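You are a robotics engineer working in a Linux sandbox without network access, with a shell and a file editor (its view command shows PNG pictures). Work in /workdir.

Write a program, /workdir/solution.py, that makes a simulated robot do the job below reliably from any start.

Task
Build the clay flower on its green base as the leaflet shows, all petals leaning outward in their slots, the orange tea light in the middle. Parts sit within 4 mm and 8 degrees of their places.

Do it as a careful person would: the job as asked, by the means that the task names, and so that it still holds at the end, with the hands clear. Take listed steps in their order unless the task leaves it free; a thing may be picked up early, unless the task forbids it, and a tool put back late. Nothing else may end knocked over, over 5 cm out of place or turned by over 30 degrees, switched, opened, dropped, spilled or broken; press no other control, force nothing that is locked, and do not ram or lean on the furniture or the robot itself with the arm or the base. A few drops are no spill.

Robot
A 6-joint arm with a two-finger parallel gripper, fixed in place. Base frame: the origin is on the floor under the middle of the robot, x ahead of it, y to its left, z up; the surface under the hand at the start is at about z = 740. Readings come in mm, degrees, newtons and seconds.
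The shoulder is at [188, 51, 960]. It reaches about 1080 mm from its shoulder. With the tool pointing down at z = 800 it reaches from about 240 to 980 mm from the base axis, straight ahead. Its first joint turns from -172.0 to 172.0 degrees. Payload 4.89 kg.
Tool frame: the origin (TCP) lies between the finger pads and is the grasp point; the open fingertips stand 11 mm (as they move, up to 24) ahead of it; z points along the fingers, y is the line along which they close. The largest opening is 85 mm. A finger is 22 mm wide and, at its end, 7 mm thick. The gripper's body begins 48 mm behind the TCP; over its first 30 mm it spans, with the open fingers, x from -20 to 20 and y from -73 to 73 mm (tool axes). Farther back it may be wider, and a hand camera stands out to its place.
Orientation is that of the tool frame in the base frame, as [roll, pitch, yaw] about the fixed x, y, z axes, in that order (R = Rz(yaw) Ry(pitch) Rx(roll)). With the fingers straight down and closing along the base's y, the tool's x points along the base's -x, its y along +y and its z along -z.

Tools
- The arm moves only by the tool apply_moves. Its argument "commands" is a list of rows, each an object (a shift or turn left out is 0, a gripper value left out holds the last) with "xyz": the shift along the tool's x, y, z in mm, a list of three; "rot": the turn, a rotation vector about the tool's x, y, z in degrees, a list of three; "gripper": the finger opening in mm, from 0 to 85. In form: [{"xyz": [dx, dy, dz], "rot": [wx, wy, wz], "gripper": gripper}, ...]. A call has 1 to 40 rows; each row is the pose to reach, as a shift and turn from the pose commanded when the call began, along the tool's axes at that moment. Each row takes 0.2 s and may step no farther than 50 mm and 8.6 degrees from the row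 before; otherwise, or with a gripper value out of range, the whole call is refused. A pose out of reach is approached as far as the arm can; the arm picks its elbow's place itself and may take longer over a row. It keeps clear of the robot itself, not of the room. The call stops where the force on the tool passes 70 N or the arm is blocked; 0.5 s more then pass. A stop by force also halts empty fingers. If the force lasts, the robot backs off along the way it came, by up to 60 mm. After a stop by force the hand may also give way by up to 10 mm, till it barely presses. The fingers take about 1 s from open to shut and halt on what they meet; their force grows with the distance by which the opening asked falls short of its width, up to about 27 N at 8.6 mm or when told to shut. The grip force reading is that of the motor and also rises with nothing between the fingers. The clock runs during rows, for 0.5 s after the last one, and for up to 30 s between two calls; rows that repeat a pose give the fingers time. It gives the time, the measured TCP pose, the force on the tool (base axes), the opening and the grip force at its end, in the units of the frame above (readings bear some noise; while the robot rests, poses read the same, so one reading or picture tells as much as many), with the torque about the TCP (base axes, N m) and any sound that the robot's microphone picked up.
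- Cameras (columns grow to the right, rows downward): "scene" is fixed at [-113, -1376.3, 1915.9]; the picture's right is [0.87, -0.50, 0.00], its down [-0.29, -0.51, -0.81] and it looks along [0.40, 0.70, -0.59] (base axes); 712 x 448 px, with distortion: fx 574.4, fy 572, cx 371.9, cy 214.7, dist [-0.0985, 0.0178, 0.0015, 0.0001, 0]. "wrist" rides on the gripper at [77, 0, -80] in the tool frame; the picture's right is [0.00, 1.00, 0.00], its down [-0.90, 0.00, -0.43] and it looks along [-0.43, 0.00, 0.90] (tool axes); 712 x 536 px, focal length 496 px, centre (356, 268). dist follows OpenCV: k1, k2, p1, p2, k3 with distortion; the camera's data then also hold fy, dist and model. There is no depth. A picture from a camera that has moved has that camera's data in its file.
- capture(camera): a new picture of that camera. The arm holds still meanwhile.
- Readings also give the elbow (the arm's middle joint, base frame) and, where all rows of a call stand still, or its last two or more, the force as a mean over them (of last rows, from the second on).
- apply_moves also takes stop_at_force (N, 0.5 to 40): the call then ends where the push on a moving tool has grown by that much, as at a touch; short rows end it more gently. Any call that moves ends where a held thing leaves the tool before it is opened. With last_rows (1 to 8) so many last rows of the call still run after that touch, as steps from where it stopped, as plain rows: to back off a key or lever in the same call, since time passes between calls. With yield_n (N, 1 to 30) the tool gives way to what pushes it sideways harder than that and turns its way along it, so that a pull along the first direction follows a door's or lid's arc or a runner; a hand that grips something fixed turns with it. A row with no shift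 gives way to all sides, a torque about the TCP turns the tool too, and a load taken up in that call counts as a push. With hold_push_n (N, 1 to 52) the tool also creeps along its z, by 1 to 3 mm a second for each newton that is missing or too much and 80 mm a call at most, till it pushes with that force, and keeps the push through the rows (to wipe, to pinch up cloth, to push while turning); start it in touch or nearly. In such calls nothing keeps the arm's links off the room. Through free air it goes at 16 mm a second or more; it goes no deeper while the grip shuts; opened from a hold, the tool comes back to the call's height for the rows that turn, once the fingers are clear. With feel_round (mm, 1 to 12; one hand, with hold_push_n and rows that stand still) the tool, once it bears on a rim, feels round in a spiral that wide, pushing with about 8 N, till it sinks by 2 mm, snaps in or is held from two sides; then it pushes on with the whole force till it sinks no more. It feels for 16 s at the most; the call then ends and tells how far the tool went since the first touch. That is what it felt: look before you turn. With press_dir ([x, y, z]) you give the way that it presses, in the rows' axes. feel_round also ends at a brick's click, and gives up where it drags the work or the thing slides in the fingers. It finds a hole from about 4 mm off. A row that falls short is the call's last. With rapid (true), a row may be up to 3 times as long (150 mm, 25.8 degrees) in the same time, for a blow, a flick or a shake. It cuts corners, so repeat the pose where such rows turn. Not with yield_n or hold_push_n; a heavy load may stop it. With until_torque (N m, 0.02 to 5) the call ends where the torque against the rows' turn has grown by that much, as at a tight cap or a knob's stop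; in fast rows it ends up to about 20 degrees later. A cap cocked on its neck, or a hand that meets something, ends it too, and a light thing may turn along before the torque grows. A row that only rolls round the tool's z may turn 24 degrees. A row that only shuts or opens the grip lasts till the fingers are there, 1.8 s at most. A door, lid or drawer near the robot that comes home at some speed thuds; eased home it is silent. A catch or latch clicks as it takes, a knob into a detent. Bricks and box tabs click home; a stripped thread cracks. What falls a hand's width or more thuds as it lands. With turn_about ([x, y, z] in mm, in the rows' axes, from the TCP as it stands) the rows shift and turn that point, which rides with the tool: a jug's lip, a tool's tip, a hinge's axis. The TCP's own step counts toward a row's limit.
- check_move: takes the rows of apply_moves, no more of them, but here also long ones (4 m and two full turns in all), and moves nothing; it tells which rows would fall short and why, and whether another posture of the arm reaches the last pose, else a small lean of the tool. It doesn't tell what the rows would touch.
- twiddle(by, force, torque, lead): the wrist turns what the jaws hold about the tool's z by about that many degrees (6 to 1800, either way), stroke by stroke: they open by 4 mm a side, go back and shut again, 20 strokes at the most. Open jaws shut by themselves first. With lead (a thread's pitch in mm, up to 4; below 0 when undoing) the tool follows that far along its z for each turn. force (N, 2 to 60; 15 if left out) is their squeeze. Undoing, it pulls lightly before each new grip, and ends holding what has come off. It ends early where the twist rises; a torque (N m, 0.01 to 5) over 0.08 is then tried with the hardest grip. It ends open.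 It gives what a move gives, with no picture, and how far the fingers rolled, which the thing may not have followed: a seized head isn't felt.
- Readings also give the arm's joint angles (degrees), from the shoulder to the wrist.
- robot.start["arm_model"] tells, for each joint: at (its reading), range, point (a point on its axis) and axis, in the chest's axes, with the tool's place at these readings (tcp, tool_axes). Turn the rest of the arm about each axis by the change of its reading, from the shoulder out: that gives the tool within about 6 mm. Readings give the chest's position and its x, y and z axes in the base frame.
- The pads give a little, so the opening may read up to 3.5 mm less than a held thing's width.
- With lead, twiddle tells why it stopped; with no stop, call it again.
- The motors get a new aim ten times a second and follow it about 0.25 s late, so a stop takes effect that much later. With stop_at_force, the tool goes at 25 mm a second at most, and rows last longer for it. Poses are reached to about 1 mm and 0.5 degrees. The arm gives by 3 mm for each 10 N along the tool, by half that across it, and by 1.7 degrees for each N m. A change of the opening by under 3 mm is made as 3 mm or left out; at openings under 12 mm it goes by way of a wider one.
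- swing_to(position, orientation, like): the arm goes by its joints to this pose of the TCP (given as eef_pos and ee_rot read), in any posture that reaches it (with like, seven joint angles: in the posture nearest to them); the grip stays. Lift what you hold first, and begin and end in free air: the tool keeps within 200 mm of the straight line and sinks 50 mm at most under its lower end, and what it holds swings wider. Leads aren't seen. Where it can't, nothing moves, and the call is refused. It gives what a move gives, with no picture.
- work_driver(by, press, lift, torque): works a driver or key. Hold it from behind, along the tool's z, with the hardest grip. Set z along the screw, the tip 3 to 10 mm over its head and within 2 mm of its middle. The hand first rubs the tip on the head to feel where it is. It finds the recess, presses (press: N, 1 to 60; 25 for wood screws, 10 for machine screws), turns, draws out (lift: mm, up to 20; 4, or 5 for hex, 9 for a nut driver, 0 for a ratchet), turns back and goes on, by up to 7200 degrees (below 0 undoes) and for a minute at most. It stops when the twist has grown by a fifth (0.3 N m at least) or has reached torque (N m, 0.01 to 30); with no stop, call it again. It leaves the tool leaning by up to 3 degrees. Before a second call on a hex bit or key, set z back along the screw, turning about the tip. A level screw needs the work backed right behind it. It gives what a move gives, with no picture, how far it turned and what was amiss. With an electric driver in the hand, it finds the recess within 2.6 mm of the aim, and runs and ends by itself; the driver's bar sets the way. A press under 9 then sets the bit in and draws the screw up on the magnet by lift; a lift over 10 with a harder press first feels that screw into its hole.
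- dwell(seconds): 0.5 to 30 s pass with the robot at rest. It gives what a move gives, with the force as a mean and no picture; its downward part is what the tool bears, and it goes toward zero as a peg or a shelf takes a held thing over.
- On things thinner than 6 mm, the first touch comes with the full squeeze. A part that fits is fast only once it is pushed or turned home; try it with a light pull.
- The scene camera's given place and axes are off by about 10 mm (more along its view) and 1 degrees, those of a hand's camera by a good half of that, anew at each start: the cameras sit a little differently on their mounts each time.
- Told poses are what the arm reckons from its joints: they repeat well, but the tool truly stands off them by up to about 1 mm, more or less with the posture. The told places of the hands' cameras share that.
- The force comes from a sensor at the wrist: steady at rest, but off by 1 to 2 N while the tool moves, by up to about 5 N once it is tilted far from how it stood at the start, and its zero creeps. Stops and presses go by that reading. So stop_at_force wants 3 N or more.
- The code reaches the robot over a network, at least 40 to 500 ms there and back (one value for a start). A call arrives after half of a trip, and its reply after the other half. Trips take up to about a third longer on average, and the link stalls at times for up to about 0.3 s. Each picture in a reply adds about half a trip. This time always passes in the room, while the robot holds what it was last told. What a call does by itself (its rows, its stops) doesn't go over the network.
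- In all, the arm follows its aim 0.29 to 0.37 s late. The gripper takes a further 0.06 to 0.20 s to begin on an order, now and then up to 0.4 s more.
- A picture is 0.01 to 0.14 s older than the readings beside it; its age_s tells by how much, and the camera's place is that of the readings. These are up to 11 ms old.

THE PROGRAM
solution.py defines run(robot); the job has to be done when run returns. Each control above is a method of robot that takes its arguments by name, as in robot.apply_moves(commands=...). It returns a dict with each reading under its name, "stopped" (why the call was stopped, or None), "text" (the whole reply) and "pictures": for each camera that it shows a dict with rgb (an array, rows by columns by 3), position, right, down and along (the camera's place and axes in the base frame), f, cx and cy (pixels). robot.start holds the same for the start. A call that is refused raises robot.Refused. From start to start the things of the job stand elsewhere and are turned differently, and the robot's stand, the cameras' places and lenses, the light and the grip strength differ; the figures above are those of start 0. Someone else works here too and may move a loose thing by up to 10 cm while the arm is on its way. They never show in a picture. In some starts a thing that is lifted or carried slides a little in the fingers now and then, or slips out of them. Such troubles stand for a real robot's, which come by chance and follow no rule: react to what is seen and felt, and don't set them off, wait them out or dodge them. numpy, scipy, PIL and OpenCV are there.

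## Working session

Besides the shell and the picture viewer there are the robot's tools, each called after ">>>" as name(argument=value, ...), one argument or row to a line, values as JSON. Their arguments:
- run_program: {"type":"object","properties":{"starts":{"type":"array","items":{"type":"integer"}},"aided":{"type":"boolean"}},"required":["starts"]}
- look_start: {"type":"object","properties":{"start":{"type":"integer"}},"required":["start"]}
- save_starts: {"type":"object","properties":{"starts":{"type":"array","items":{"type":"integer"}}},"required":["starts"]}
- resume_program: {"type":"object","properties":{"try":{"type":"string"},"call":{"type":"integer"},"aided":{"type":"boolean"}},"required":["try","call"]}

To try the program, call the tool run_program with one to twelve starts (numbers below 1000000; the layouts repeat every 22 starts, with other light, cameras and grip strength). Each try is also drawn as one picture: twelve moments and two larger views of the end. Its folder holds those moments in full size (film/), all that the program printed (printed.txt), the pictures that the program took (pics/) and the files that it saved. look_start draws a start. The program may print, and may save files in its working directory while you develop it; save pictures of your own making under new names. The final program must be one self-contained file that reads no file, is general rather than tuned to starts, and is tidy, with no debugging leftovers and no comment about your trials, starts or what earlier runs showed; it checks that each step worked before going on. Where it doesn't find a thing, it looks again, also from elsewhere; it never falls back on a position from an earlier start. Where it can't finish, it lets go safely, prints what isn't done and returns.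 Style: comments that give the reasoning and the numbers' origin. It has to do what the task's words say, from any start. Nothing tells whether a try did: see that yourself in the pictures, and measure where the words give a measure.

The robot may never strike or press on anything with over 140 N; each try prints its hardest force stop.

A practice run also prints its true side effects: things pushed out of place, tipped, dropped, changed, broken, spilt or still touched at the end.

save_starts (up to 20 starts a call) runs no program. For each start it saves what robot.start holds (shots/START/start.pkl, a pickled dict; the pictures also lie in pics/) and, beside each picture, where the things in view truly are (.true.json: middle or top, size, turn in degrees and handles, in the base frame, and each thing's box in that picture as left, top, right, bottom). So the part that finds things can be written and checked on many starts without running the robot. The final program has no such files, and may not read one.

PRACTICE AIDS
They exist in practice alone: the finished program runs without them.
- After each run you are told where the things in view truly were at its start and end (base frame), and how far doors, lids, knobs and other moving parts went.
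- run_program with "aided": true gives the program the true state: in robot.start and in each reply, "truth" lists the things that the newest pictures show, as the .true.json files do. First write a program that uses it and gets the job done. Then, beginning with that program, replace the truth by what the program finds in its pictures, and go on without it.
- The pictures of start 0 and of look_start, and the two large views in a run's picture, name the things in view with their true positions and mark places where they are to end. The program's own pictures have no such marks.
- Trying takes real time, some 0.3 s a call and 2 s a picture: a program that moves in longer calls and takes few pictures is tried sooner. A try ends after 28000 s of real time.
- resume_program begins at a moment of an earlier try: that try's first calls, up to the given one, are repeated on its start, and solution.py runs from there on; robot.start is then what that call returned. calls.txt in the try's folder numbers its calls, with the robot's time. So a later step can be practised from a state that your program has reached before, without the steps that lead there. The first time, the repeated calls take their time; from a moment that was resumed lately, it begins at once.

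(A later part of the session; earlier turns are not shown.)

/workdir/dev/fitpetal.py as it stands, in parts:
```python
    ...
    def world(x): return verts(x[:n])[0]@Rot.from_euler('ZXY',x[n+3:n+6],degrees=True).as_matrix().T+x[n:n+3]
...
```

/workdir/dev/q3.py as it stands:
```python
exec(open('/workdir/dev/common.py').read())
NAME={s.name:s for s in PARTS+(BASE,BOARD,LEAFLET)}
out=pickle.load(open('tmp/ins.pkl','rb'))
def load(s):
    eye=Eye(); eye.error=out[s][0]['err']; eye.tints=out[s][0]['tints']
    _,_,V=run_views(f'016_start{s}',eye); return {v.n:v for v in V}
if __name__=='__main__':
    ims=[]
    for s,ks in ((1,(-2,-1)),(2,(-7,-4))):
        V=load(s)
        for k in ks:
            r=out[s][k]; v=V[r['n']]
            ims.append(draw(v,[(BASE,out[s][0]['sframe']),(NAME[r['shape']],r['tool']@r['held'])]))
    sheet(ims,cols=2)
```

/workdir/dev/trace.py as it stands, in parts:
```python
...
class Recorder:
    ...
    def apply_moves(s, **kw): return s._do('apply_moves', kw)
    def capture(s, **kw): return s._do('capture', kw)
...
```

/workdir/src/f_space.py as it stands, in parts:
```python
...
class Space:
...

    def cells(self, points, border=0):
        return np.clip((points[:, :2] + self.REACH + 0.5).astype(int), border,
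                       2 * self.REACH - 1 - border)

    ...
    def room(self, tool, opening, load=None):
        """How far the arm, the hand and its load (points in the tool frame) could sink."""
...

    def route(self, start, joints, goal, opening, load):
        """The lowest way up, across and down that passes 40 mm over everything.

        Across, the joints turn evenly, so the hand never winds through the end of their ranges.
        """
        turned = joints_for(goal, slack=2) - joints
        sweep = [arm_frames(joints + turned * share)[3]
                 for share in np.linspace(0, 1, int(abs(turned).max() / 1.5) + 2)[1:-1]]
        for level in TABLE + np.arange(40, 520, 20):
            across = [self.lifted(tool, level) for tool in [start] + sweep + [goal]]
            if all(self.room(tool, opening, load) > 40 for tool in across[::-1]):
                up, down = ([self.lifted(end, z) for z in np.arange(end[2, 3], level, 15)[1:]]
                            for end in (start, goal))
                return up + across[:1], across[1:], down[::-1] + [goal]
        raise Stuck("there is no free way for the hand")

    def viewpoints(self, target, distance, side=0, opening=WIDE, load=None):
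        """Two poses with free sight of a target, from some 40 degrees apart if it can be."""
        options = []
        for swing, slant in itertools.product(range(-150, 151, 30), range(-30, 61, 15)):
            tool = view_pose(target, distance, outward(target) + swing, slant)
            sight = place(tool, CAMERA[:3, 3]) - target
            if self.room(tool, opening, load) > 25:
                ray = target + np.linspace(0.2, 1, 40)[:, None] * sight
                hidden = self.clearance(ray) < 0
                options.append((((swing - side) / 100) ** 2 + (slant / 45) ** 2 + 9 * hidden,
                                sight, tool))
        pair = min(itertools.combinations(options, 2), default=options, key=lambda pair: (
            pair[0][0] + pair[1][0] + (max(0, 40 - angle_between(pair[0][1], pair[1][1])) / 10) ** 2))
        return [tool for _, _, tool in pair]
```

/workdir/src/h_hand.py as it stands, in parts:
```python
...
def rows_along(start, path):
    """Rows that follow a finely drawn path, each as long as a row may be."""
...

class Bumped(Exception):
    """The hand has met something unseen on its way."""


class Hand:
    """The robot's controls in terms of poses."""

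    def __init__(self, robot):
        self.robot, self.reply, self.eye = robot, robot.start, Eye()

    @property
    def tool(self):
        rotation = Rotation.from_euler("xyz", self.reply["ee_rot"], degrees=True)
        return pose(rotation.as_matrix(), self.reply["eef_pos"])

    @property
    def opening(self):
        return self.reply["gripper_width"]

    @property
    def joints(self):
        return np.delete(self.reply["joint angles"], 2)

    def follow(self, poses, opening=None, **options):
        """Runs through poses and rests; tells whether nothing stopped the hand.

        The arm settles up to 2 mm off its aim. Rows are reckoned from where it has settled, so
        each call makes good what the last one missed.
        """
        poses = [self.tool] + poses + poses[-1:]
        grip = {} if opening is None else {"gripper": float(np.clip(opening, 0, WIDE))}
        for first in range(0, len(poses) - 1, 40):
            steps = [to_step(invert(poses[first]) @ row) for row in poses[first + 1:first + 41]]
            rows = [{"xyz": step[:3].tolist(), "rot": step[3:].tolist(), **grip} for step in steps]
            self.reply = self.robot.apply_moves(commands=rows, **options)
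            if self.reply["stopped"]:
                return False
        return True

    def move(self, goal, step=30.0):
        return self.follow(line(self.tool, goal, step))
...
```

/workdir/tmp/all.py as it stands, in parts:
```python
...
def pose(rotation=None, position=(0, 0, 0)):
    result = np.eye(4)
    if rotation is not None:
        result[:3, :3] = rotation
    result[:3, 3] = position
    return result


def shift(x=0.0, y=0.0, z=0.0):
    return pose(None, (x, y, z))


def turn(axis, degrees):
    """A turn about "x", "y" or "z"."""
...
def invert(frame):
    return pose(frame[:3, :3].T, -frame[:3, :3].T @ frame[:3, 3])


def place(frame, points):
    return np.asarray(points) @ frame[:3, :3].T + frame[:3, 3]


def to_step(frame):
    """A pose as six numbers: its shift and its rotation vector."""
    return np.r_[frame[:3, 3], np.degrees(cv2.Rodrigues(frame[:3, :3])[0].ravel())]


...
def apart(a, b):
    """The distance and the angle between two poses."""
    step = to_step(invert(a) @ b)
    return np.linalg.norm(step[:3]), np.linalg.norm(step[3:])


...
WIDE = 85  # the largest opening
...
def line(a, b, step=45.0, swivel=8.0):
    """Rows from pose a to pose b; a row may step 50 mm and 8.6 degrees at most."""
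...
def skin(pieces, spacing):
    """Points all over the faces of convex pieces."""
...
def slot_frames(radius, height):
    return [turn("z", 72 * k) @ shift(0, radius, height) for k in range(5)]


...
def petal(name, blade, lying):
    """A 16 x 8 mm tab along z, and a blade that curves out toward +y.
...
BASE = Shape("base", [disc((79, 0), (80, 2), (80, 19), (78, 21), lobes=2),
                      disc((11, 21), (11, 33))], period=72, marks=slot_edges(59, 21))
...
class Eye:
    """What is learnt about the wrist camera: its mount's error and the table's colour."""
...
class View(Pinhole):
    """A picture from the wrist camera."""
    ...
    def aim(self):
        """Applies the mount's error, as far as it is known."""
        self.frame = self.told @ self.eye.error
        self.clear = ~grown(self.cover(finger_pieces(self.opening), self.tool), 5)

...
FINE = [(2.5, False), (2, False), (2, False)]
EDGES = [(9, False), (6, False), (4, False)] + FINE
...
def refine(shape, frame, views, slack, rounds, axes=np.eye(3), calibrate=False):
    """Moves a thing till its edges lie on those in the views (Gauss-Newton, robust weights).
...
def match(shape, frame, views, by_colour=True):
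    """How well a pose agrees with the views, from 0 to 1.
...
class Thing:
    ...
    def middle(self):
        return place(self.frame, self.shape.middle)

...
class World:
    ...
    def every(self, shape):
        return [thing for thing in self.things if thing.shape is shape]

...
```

View /workdir/tmp/a.png

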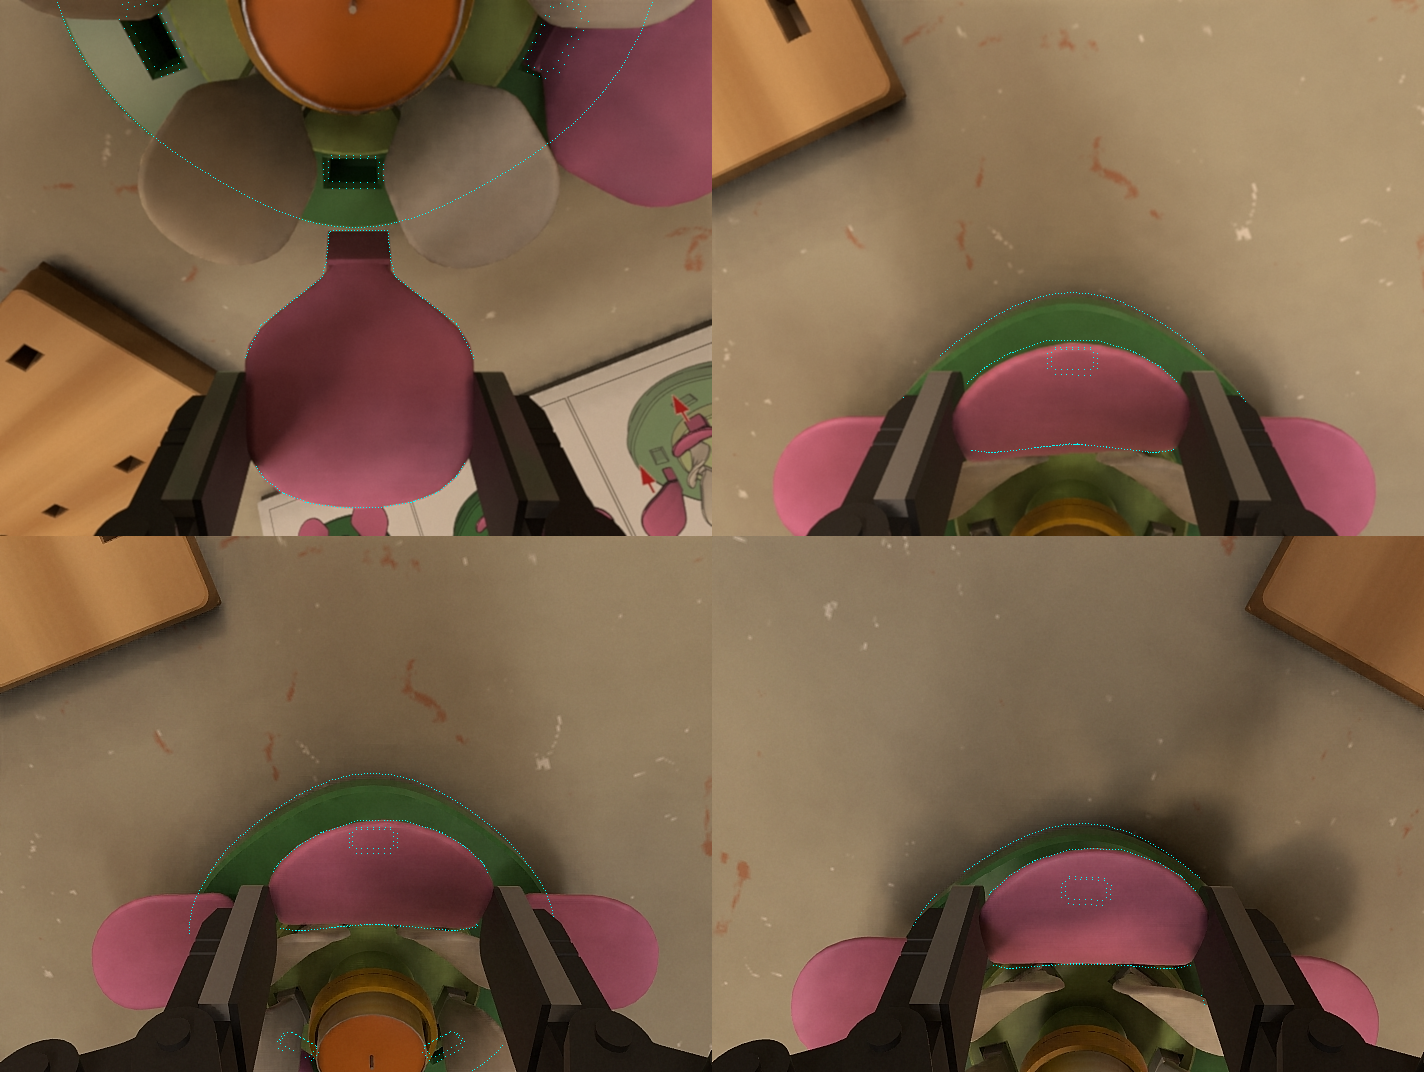

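```bash
cd /workdir && cat > dev/q4.py <<'E'
exec(open('/workdir/dev/common.py').read())
out=pickle.load(open('tmp/ins.pkl','rb'))
for s in out:
    start,log=pickle.load(open(f'runs/016_start{s}/log.pkl','rb'))
    B=out[s][0]['sframe']; ringseat=None
    for r in out[s]:
        # the feel call is 2 after the capture
        rep=log[r['n']+1][2]; T=pose(Rotation.from_euler('xyz',rep['ee_rot'],degrees=True).as_matrix(),rep['eef_pos'])
        res=[]
        for H in (r['old'],r['held']):
            P=T@H
            if r['shape']=='large petal': slots=[B@f for f in slot_frames(59,7)]
            elif r['shape']=='small petal': slots=[B@shift(z=21)@turn('z',36)@f for f in slot_frames(34,0)]
            else: slots=[B@shift(z={'ring':21,'candle seat':42,'tea light':57.5}[r['shape']])]
            sl=min(slots,key=lambda f:np.linalg.norm(f[:3,3]-P[:3,3]))
            res.append(to_step(invert(sl)@P))
        print(s,r['n'],r['shape'][:6],'camdir %.1f'%((invert(sl)@T)[1,0]),'old',res[0][:3],'new',res[1][:3],res[1][3:] if 'petal' in r['shape'] else '', 'F',rep['force'])
E
python3 dev/q4.py
```

```text
0 87 ring camdir 0.8 old [ 0.37 -1.11 -0.2 ] new [ 0.18 -0.03  0.8 ]  F [0.5, 0.1, -0.6]
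0 106 candle camdir 0.7 old [ 1.02 -0.5   0.09] new [0.47 0.02 1.24]  F [-0.2, 0.6, 0.4]
0 128 tea li camdir 0.9 old [-0.58  0.44  0.92] new [-0.1  -0.75 -0.12]  F [-0.3, 0.1, 1.0]
0 148 small  camdir -0.7 old [-0.62 -0.86  0.9 ] new [ 0.18 -0.12  0.38] [0.29 0.12 0.92] F [-0.3, -0.8, 3.0]
0 168 small  camdir 0.7 old [-1.05  0.35 -0.24] new [-0.92 -0.28 -0.31] [-0.23  0.22  1.66] F [0.5, 0.6, 0.3]
0 208 small  camdir -0.8 old [-1.26 -0.65 -0.15] new [-1.04 -0.68  0.3 ] [ 0.48 -0.08  1.66] F [0.2, 0.6, 2.6]
0 248 small  camdir -0.8 old [ 0.04 -0.66  0.12] new [ 0.18 -0.15  0.19] [ 0.04 -0.02  1.83] F [0.5, -0.8, 0.8]
0 287 small  camdir 0.7 old [-0.66  0.88  0.09] new [-0.62  0.59 -1.38] [0.06 0.   1.95] F [0.0, 0.6, -1.1]
0 309 large  camdir -1.0 old [ 0.31 -1.89  0.08] new [ 0.22  0.64 -1.08] [0.19 0.03 0.07] F [1.1, 0.0, 1.8]
0 330 large  camdir -1.0 old [-0.76 -1.78  0.39] new [ 0.1   0.37 -1.25] [ 0.07 -0.23  0.24] F [-1.1, -2.4, 6.8]
0 334 large  camdir -1.0 old [-0.43  0.37 -1.45] new [-0.26  0.57 -1.51] [-0.03  0.09  0.06] F [-1.0, -1.1, 7.0]
0 338 large  camdir -1.0 old [-0.18 -0.1  -1.22] new [-0.04  0.59 -1.54] [-0.14 -0.1  -0.1 ] F [-1.1, -0.1, 7.1]
0 342 large  camdir -1.0 old [-0.04  0.1  -1.33] new [ 0.04  0.6  -1.29] [0.16 0.19 0.18] F [-0.4, -0.8, 1.4]
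0 382 large  camdir 1.0 old [-1.15 -0.89 11.48] new [-0.63 -2.13 13.37] [-0.35 -0.29  1.35] F [1.5, 2.7, -0.1]
0 386 large  camdir 1.0 old [-1.07 -4.72 15.34] new [-1.18 -4.14 15.47] [-0.1  -0.35  1.76] F [-0.1, 0.0, 0.5]
0 390 large  camdir 1.0 old [-1.41 -4.27 15.51] new [-1.29 -4.75 16.39] [-0.16 -0.03  2.8 ] F [0.0, 0.9, 0.9]
0 394 large  camdir 1.0 old [-1.28 -4.43 16.22] new [-1.62 -4.44 15.8 ] [-0.33 -0.23  3.31] F [0.1, 2.0, 0.1]
1 67 ring camdir -0.9 old [ 0.79  1.16 -0.41] new [0.08 0.31 0.87]  F [-0.2, -0.5, 1.0]
1 86 candle camdir -1.0 old [ 0.1   0.52 -0.4 ] new [0.23 0.48 0.49]  F [0.2, -0.5, 0.9]
1 107 tea li camdir -0.9 old [0.76 0.65 0.39] new [ 0.12 -0.03  1.95]  F [0.0, -0.1, 0.8]
1 127 small  camdir -0.8 old [-0.27  1.79  0.25] new [0.15 1.21 0.58] [ 0.33  0.13 -0.14] F [-0.2, -1.2, 2.3]
1 150 small  camdir 0.7 old [-0.69  0.24  0.4 ] new [-0.29 -0.76 -0.74] [-0.03 -0.12 -0.11] F [-1.5, 0.0, 0.2]
1 171 small  camdir 0.9 old [ 0.25 -3.06  1.23] new [ 0.93 -1.5   0.99] [ 0.28  0.02 -1.64] F [1.3, 0.7, 1.0]
1 212 small  camdir 0.8 old [-0.37  0.82  0.52] new [-0.52  0.52  0.61] [-0.2  -0.02 -0.98] F [-2.9, -0.7, 1.6]
1 251 small  camdir -0.8 old [1.23 0.45 0.08] new [ 1.27 -0.4   0.58] [ 0.03  0.24 -1.09] F [2.6, -1.3, 2.8]
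1 273 large  camdir -1.0 old [ 1.48  2.68 -2.06] new [ 0.73  1.1  -0.2 ] [ 0.08 -0.36  0.03] F [1.4, -0.2, 2.3]
1 294 large  camdir 1.0 old [-0.44 -0.34  0.05] new [-0.58 -0.71  1.91] [ 0.22 -0.02  0.83] F [-1.2, -0.1, 1.1]
1 335 large  camdir -1.0 old [ 0.24 -1.03  0.53] new [ 0.32  0.81 -1.2 ] [0.   0.09 0.41] F [0.0, -0.6, 2.0]
1 373 large  camdir 1.0 old [ 1.13  0.93 -1.88] new [ 1.12  0.32 -1.31] [ 0.01 -0.12 -0.6 ] F [-1.1, -1.0, 1.1]
2 80 ring camdir -0.9 old [ 0.09  0.83 -0.2 ] new [ 0.22 -0.05  0.73]  F [0.6, -0.3, -0.2]
2 100 candle camdir -0.8 old [-0.1   0.46  1.38] new [0.33 0.62 0.91]  F [-0.6, 0.0, 0.4]
2 121 tea li camdir -0.9 old [1.67 1.13 0.4 ] new [0.71 0.19 2.26]  F [0.8, 0.4, 0.7]
2 142 small  camdir 0.7 old [-0.94 -0.1  -0.12] new [-0.89 -0.08 -0.28] [ 0.03  0.17 -0.16] F [0.1, 1.2, 2.7]
2 163 small  camdir -0.8 old [ 0.25  1.05 -0.29] new [0.28 0.34 0.25] [0.13 0.15 0.43] F [0.1, 0.1, 1.1]
2 184 small  camdir -0.8 old [ 1.29  0.83 -0.27] new [1.28 0.02 0.18] [0.25 0.25 0.34] F [-0.3, -0.3, 0.9]
2 202 small  camdir 0.8 old [ 0.03 -0.7  -0.02] new [ 0.3  -0.69 -1.18] [0.21 0.23 0.22] F [0.1, 1.0, 2.5]
2 243 small  camdir -0.8 old [-1.15  0.29 -0.  ] new [-1.26  0.11  0.24] [ 0.35 -0.31  0.58] F [-0.1, 0.7, 1.6]
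2 263 large  camdir -1.0 old [-0.12  0.57 -0.41] new [ 0.65  0.83 -0.52] [0.11 0.11 0.06] F [0.4, -0.1, 0.5]
2 285 large  camdir -1.0 old [-0.56 -0.34 -0.89] new [-0.5   0.95 -1.91] [0.05 0.24 0.08] F [2.7, -0.9, 6.8]
2 289 large  camdir -1.0 old [-0.13  0.9  -1.55] new [-0.41  1.03 -1.36] [0.13 0.09 0.18] F [1.4, 0.2, 1.5]
2 310 large  camdir 1.0 old [ 0.29 -0.49 -0.39] new [ 0.26 -1.29  0.64] [ 0.16  0.01 -0.48] F [-0.5, -0.6, 1.3]
2 331 large  camdir 1.0 old [-2.03 -1.   10.62] new [-2.01 -1.68 11.94] [ 0.08 -0.07  1.17] F [0.0, -2.2, 1.5]
2 335 large  camdir 1.0 old [-1.77 -1.07 11.19] new [-1.65 -2.08 11.03] [0.22 0.02 2.27] F [0.8, -0.2, 0.8]
2 339 large  camdir 1.0 old [-0.71 -2.98  1.55] new [-0.81 -2.81  1.54] [ 0.3  -0.02  2.1 ] F [1.4, -1.0, 0.3]
2 377 large  camdir 1.0 old [-1.91  5.41 13.69] new [-1.77  4.39 14.86] [ 0.18 -0.22  2.49] F [0.7, 0.5, 1.4]
2 381 large  camdir 1.0 old [-1.58  3.47 14.91] new [-1.42  3.26 14.96] [-0.03 -0.05  2.64] F [1.0, 0.2, 0.7]
2 385 large  camdir 1.0 old [-1.51  3.75 14.86] new [-1.41  3.4  14.95] [-0.1   0.01  2.5 ] F [1.1, 0.6, 0.6]
2 389 large  camdir 1.0 old [-1.7   4.04 15.11] new [-1.57  4.17 14.48] [ 0.33 -0.    2.93] F [0.7, 0.0, 1.3]
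```

```bash
cd /workdir && cat > dev/q5.py <<'E'
exec(open('/workdir/dev/q3.py').read().split("if __name__")[0])
BL=np.array([
    (-1.6, 14.1, 8.4, 0.4, 5.7), (0.2, 18.5, 9.2, 0.5, 5.4), (3.1, 23.1, 15.4, 1.7, 5.0),
    (7.3, 28.2, 22.9, 4.1, 4.6), (12.3, 33.4, 26.2, 5.1, 4.2), (17.5, 38.4, 26.1, 4.5, 3.7),
    (22.8, 43.3, 26.2, 3.9, 3.3), (28.0, 47.4, 25.5, 3.2, 3.0), (32.6, 50.3, 22.4, 2.2, 2.7),
    (36.4, 52.0, 18.1, 1.4, 2.5), (39.3, 52.7, 13.2, 0.8, 2.3), (41.7, 53.0, 6.2, 0.2, 2.2)])
D=[]
for s in out:
    V=load(s); start,log=pickle.load(open(f'runs/016_start{s}/log.pkl','rb')); B=out[s][0]['sframe']
    for r in out[s]:
        if r['shape']!='large petal': continue
        rep=log[r['n']+1][2]; T=pose(Rotation.from_euler('xyz',rep['ee_rot'],degrees=True).as_matrix(),rep['eef_pos'])
        P=T@r['held']; sl=min([B@f for f in slot_frames(59,7)],key=lambda f:np.linalg.norm(f[:3,3]-P[:3,3]))
        if (invert(sl)@P)[2,3]<3: D.append((s,r,V[r['n']],T,sl))
ims=[]
for k in (1,0.992,0.985):
    bl=BL.copy(); bl[2:,2]*=k; S=petal('l',bl,52)
    print('k',k)
    for s,r,v,T,sl in D:
        f=refine(S,r['tool']@r['held'],[v],np.array([9,.5,9,2,15,2]),EDGES,r['tool'][:3,:3])
        f=refine(S,f,[v],np.array([9,.5,9,2,15,2]),FINE*2,r['tool'][:3,:3])
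        print(s,r['n'],'%.0f'%(invert(sl)@T)[1,0],to_step(invert(sl)@T@invert(r['tool'])@f),'%.2f'%match(S,f,[v],False))
E
python3 dev/q5.py; python3 - <<'E'
import pickle
s,l=pickle.load(open('/workdir/runs/016_start1/log.pkl','rb'))
for n in (389,390,391): print(l[n][0],{k:v for k,v in l[n][2].items() if k in('t','eef_pos','gripper_width','grip_force','stopped','force')})
print(l[391][2]['text'][:900])
E
```

```text
k 1
0 309 -1 [ 0.14  0.67 -1.12  0.2   0.33  0.42] 0.84
0 330 -1 [ 0.36  0.35 -1.24  0.13 -0.8  -0.43] 0.89
0 334 -1 [-0.17  0.58 -1.53 -0.01 -0.32 -0.47] 0.90
0 338 -1 [ 0.06  0.6  -1.55 -0.13 -0.45 -0.47] 0.90
0 342 -1 [ 0.13  0.6  -1.29  0.14 -0.14 -0.14] 0.90
1 273 -1 [-0.    1.55 -0.83  0.26  2.12  2.91] 0.85
1 294 1 [ 0.35 -0.64  1.74  0.29 -0.34  3.74] 0.79
1 335 -1 [ 0.38  0.83 -1.21  0.03 -0.04  0.34] 0.86
1 373 1 [ 1.15 -0.26  2.54 -1.06  0.97  1.09] 0.78
2 263 -1 [ 0.6   2.04 -1.33  1.48  0.47  0.1 ] 0.90
2 285 -1 [-0.38  0.93 -1.85  0.12 -0.62 -1.16] 0.89
2 289 -1 [-0.41  1.04 -1.38  0.19 -0.27 -0.28] 0.85
2 310 1 [ 0.96 -0.86  1.19  0.42 -0.24  1.7 ] 0.83
2 339 1 [-1.19 -3.29  0.59  0.06  0.14  0.67] 0.82
k 0.992
0 309 -1 [ 0.2   0.62 -1.02  0.49  0.13  0.25] 0.83
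0 330 -1 [ 0.3   0.34 -1.19  0.42 -0.62 -0.28] 0.86
0 334 -1 [-0.24  0.52 -1.45  0.21 -0.12 -0.37] 0.87
0 338 -1 [ 0.01  0.56 -1.47  0.14 -0.33 -0.4 ] 0.88
0 342 -1 [ 0.09  0.57 -1.19  0.41 -0.05 -0.08] 0.88
1 273 -1 [-0.03  1.44 -0.74  0.44  2.15  2.96] 0.85
1 294 1 [ 0.35 -0.09  2.52  0.53 -0.32  3.8 ] 0.78
1 335 -1 [ 0.3   0.88 -1.23  0.38  0.09  0.38] 0.83
1 373 1 [1.38 2.68 2.83 1.35 0.99 2.26] 0.70
2 263 -1 [ 0.66 -0.57  0.49 -1.36  0.52  0.24] 0.83
2 285 -1 [-0.4   0.98 -1.89  0.42 -0.38 -0.7 ] 0.86
2 289 -1 [-0.53  1.13 -1.43  0.55  0.37  0.6 ] 0.83
2 310 1 [ 1.06 -0.41  1.92  0.6  -0.32  1.94] 0.82
2 339 1 [-0.36 -1.71  3.23  0.78 -0.21  4.08] 0.83
k 0.985
0 309 -1 [ 0.21  0.63 -0.99  0.81  0.08  0.22] 0.83
0 330 -1 [ 0.23  0.37 -1.19  0.68 -0.4  -0.18] 0.82
0 334 -1 [-0.22  0.57 -1.47  0.51 -0.14 -0.34] 0.84
0 338 -1 [ 0.01  0.58 -1.45  0.39 -0.32 -0.32] 0.84
0 342 -1 [ 0.1   0.56 -1.16  0.63 -0.06 -0.04] 0.85
1 273 -1 [ 0.02  1.34 -0.65  0.61  1.83  2.61] 0.83
1 294 1 [ 0.13  0.44  3.35  0.76 -0.21  3.33] 0.77
1 335 -1 [ 0.3   0.96 -1.32  0.62  0.19  0.56] 0.80
1 373 1 [1.31 2.91 3.14 1.41 1.05 2.17] 0.70
2 263 -1 [ 0.63 -0.8   0.66 -1.28  0.71  0.39] 0.84
2 285 -1 [-0.47  0.99 -1.9   0.64  0.02 -0.14] 0.83
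2 289 -1 [-0.58  1.13 -1.38  0.83  0.53  0.81] 0.81
2 310 1 [ 1.17  0.2   2.88  0.86 -0.39  2.35] 0.82
2 339 1 [-0.4  -1.25  3.88  0.98 -0.24  4.01] 0.83
apply_moves {'stopped': None, 't': 740.1, 'eef_pos': [268.0, 993.3, 818.7], 'force': [0.5, -0.9, 1.0], 'gripper_width': 56.0, 'grip_force': 19.2}
apply_moves {'stopped': None, 't': 741.4, 'eef_pos': [268.1, 993.6, 839.2], 'force': [0.4, -1.0, 1.2], 'gripper_width': 56.0, 'grip_force': 20.4}
apply_moves {'stopped': 'stopped in row 16: the held thing left the tool; the commanded pose is now the measured one', 't': 745.3, 'eef_pos': [292.4, 731.3, 841.6], 'force': [-0.1, 0.1, -0.4], 'gripper_width': 44.5, 'grip_force': 0.1}
t: 745.3
eef_pos: [292.4, 731.3, 841.6]
ee_rot: [169.1, 6.9, -17.1]
force: [-0.1, 0.1, -0.4]
ft_torque: [-0.05, 0.02, 0.0]
gripper_width: 44.5
grip_force: 0.1
joint angles: [60.9, 51.7, 0.0, 56.9, 96.5, 85.6, -103.2]
elbow: [216.0, 294.9, 1223.1]
joints allow a turn about the tool's z of: [270.0, -70.0]
chest position: [-0.1, 0.2, 960.0]
chest axes: [[1.0, 0.0, 0.0], [0.0, 1.0, 0.0], [0.0, 0.0, 1.0]]
heard: thud
stopped in row 16: the held thing left the tool; the commanded pose is now the measured one
```

```bash
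cd /workdir && cp -r src src_v1 && python3 - <<'E'
import re
def sub(path,old,new,count=1):
    s=open(path).read()
    assert s.count(old)>=1,(path,old)
    open(path,'w').write(s.replace(old,new) if count==0 else s.replace(old,new,count))

# ---- hand
s=open('src/h_hand.py').read()
s=s[:s.index('class Bumped')]+'''class Bumped(Exception):
    """The hand has met something unseen on its way."""


class Dropped(Exception):
    """The part has slipped out of the fingers."""


class Hand:
    """The robot's controls in terms of poses."""

    def __init__(self, robot):
        self.robot, self.reply, self.eye = robot, robot.start, Eye()
        self.load = None  # the part in the fingers, with its pose in the tool frame
        self.asked = WIDE  # the opening that was last asked for

    @property
    def tool(self):
        rotation = Rotation.from_euler("xyz", self.reply["ee_rot"], degrees=True)
        return pose(rotation.as_matrix(), self.reply["eef_pos"])

    @property
    def opening(self):
        return self.reply["gripper_width"]

    @property
    def joints(self):
        return np.delete(self.reply["joint angles"], 2)

    @property
    def force(self):
        return np.array(self.reply["force"])

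    @property
    def empty(self):
        """Whether the fingers have got to where they were told, with nothing in their way."""
        return self.opening < self.asked + 2

    @property
    def carried(self):
        """The part in the fingers as it stands in the room, in a list of one or none."""
        return [Thing(self.load.shape, self.tool @ self.load.frame)] if self.load else []

    @property
    def bulk(self):
        """The opening and the points on the load with which the hand goes about."""
        if self.load:
            return self.opening, place(self.load.frame, self.load.shape.skin[::3])
        return WIDE, None

    def follow(self, poses, opening=None, **options):
        """Runs through poses and rests; tells whether nothing stopped the hand.

        The arm settles up to 2 mm off its aim. Rows are reckoned from where it has settled, so
        each call makes good what the last one missed.
        """
        poses, grip = [self.tool] + poses + poses[-1:], {}
        if opening is not None:
            self.asked = grip["gripper"] = float(np.clip(opening, 0, WIDE))
        for first in range(0, len(poses) - 1, 40):
            steps = [to_step(invert(poses[first]) @ row) for row in poses[first + 1:first + 41]]
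            rows = [{"xyz": step[:3].tolist(), "rot": step[3:].tolist(), **grip} for step in steps]
            self.reply = self.robot.apply_moves(commands=rows, **options)
            stopped = self.reply["stopped"] or ""
            if self.load and (self.empty or "left the tool" in stopped):
                self.load = None
                raise Dropped
            if stopped:
                return False
        return True

    def move(self, goal, step=10.0):
        return self.follow(line(self.tool, goal, step))

    def rise(self, height):
        return self.move(shift(z=height) @ self.tool)

    def feel(self, goal, force):
        """Goes slowly toward a pose; tells whether it touched something on the way."""
        return not self.follow(line(self.tool, goal, 3), stop_at_force=force)

    def grip(self, opening):
        """Sets the fingers; the added rows cover the time that they take to begin."""
        self.follow([self.tool] * 3, opening)

    def let_go(self, opening):
        """Opens the fingers; gives the part as it stood in them."""
        part, self.load = self.carried[0], None
        self.grip(opening)
        return part

    def travel(self, space, goal, opening=WIDE):
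        """Goes to a pose over all that is in the way; tells whether the arm got there.

        An empty hand takes its opening on the way.
        """
        up, across, down = space.route(self.tool, self.joints, goal, self.bulk)
        # Each leg is a call of its own, so that the arm cuts no corner.
        for leg, grip in (up, None), (across, None if self.load else opening), (down, None):
            if max(apart(self.tool, leg[-1])) > 0.5 or grip not in (None, self.asked):
                if not self.follow(rows_along(self.tool, leg), grip):
                    raise Bumped
                if apart(self.tool, leg[-1])[0] > 20:
                    return False
        return True

    def look(self):
        picture = self.robot.capture(camera="wrist")["pictures"]["wrist"]
        return View(picture, self.tool, self.opening, self.eye)
'''
open('src/h_hand.py','w').write(s)

# ---- space
sub('src/f_space.py','''    def route(self, start, joints, goal, opening, load):''','''    def route(self, start, joints, goal, bulk):''')
sub('src/f_space.py','self.room(tool, opening, load) > 40','self.room(tool, *bulk) > 40')
sub('src/f_space.py','def viewpoints(self, target, distance, side=0, opening=WIDE, load=None):','def viewpoints(self, target, distance, side, bulk):')
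sub('src/f_space.py','self.room(tool, opening, load) > 25','self.room(tool, *bulk) > 25')
sub('src/f_space.py','''    def cells(self, points, border=0):''','''    @classmethod
    def airy(cls, world):
        """The map for fast moves, with room for the flower to have been moved by 100 mm."""
        space = cls(world, 10)
        for base in world.every(BASE):
            top = max(place(thing.frame, thing.shape.corners)[:, 2].max()
                      for thing in [base] + world.flower)
            rim = np.zeros_like(space.heights)
            cv2.circle(rim, space.cells(base.middle[None])[0, ::-1].tolist(), 200, top - 20, -1)
            np.maximum(space.heights, rim, out=space.heights)
        return space

    def cells(self, points, border=0):''')
E
grep -n "Space(" src/*.py
```

```text
src/g_plan.py:84:        self.tight, self.roomy = (Space(world, margin, without=part) for margin in (2, 5))
src/i_scout.py:31:        space, views = Space(self.world, 10), []
src/i_scout.py:41:        views = self.look_from(Space(self.world, 10).viewpoints(target, distance, side))
src/j_job.py:80:        if not hand.travel(Space(self.world, 10), shift(z=HOVER) @ grip.tool, grip.opening):
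src/j_job.py:101:        return self.hand.travel(Space(self.world, 10), shift(z=HOVER) @ goal,
```

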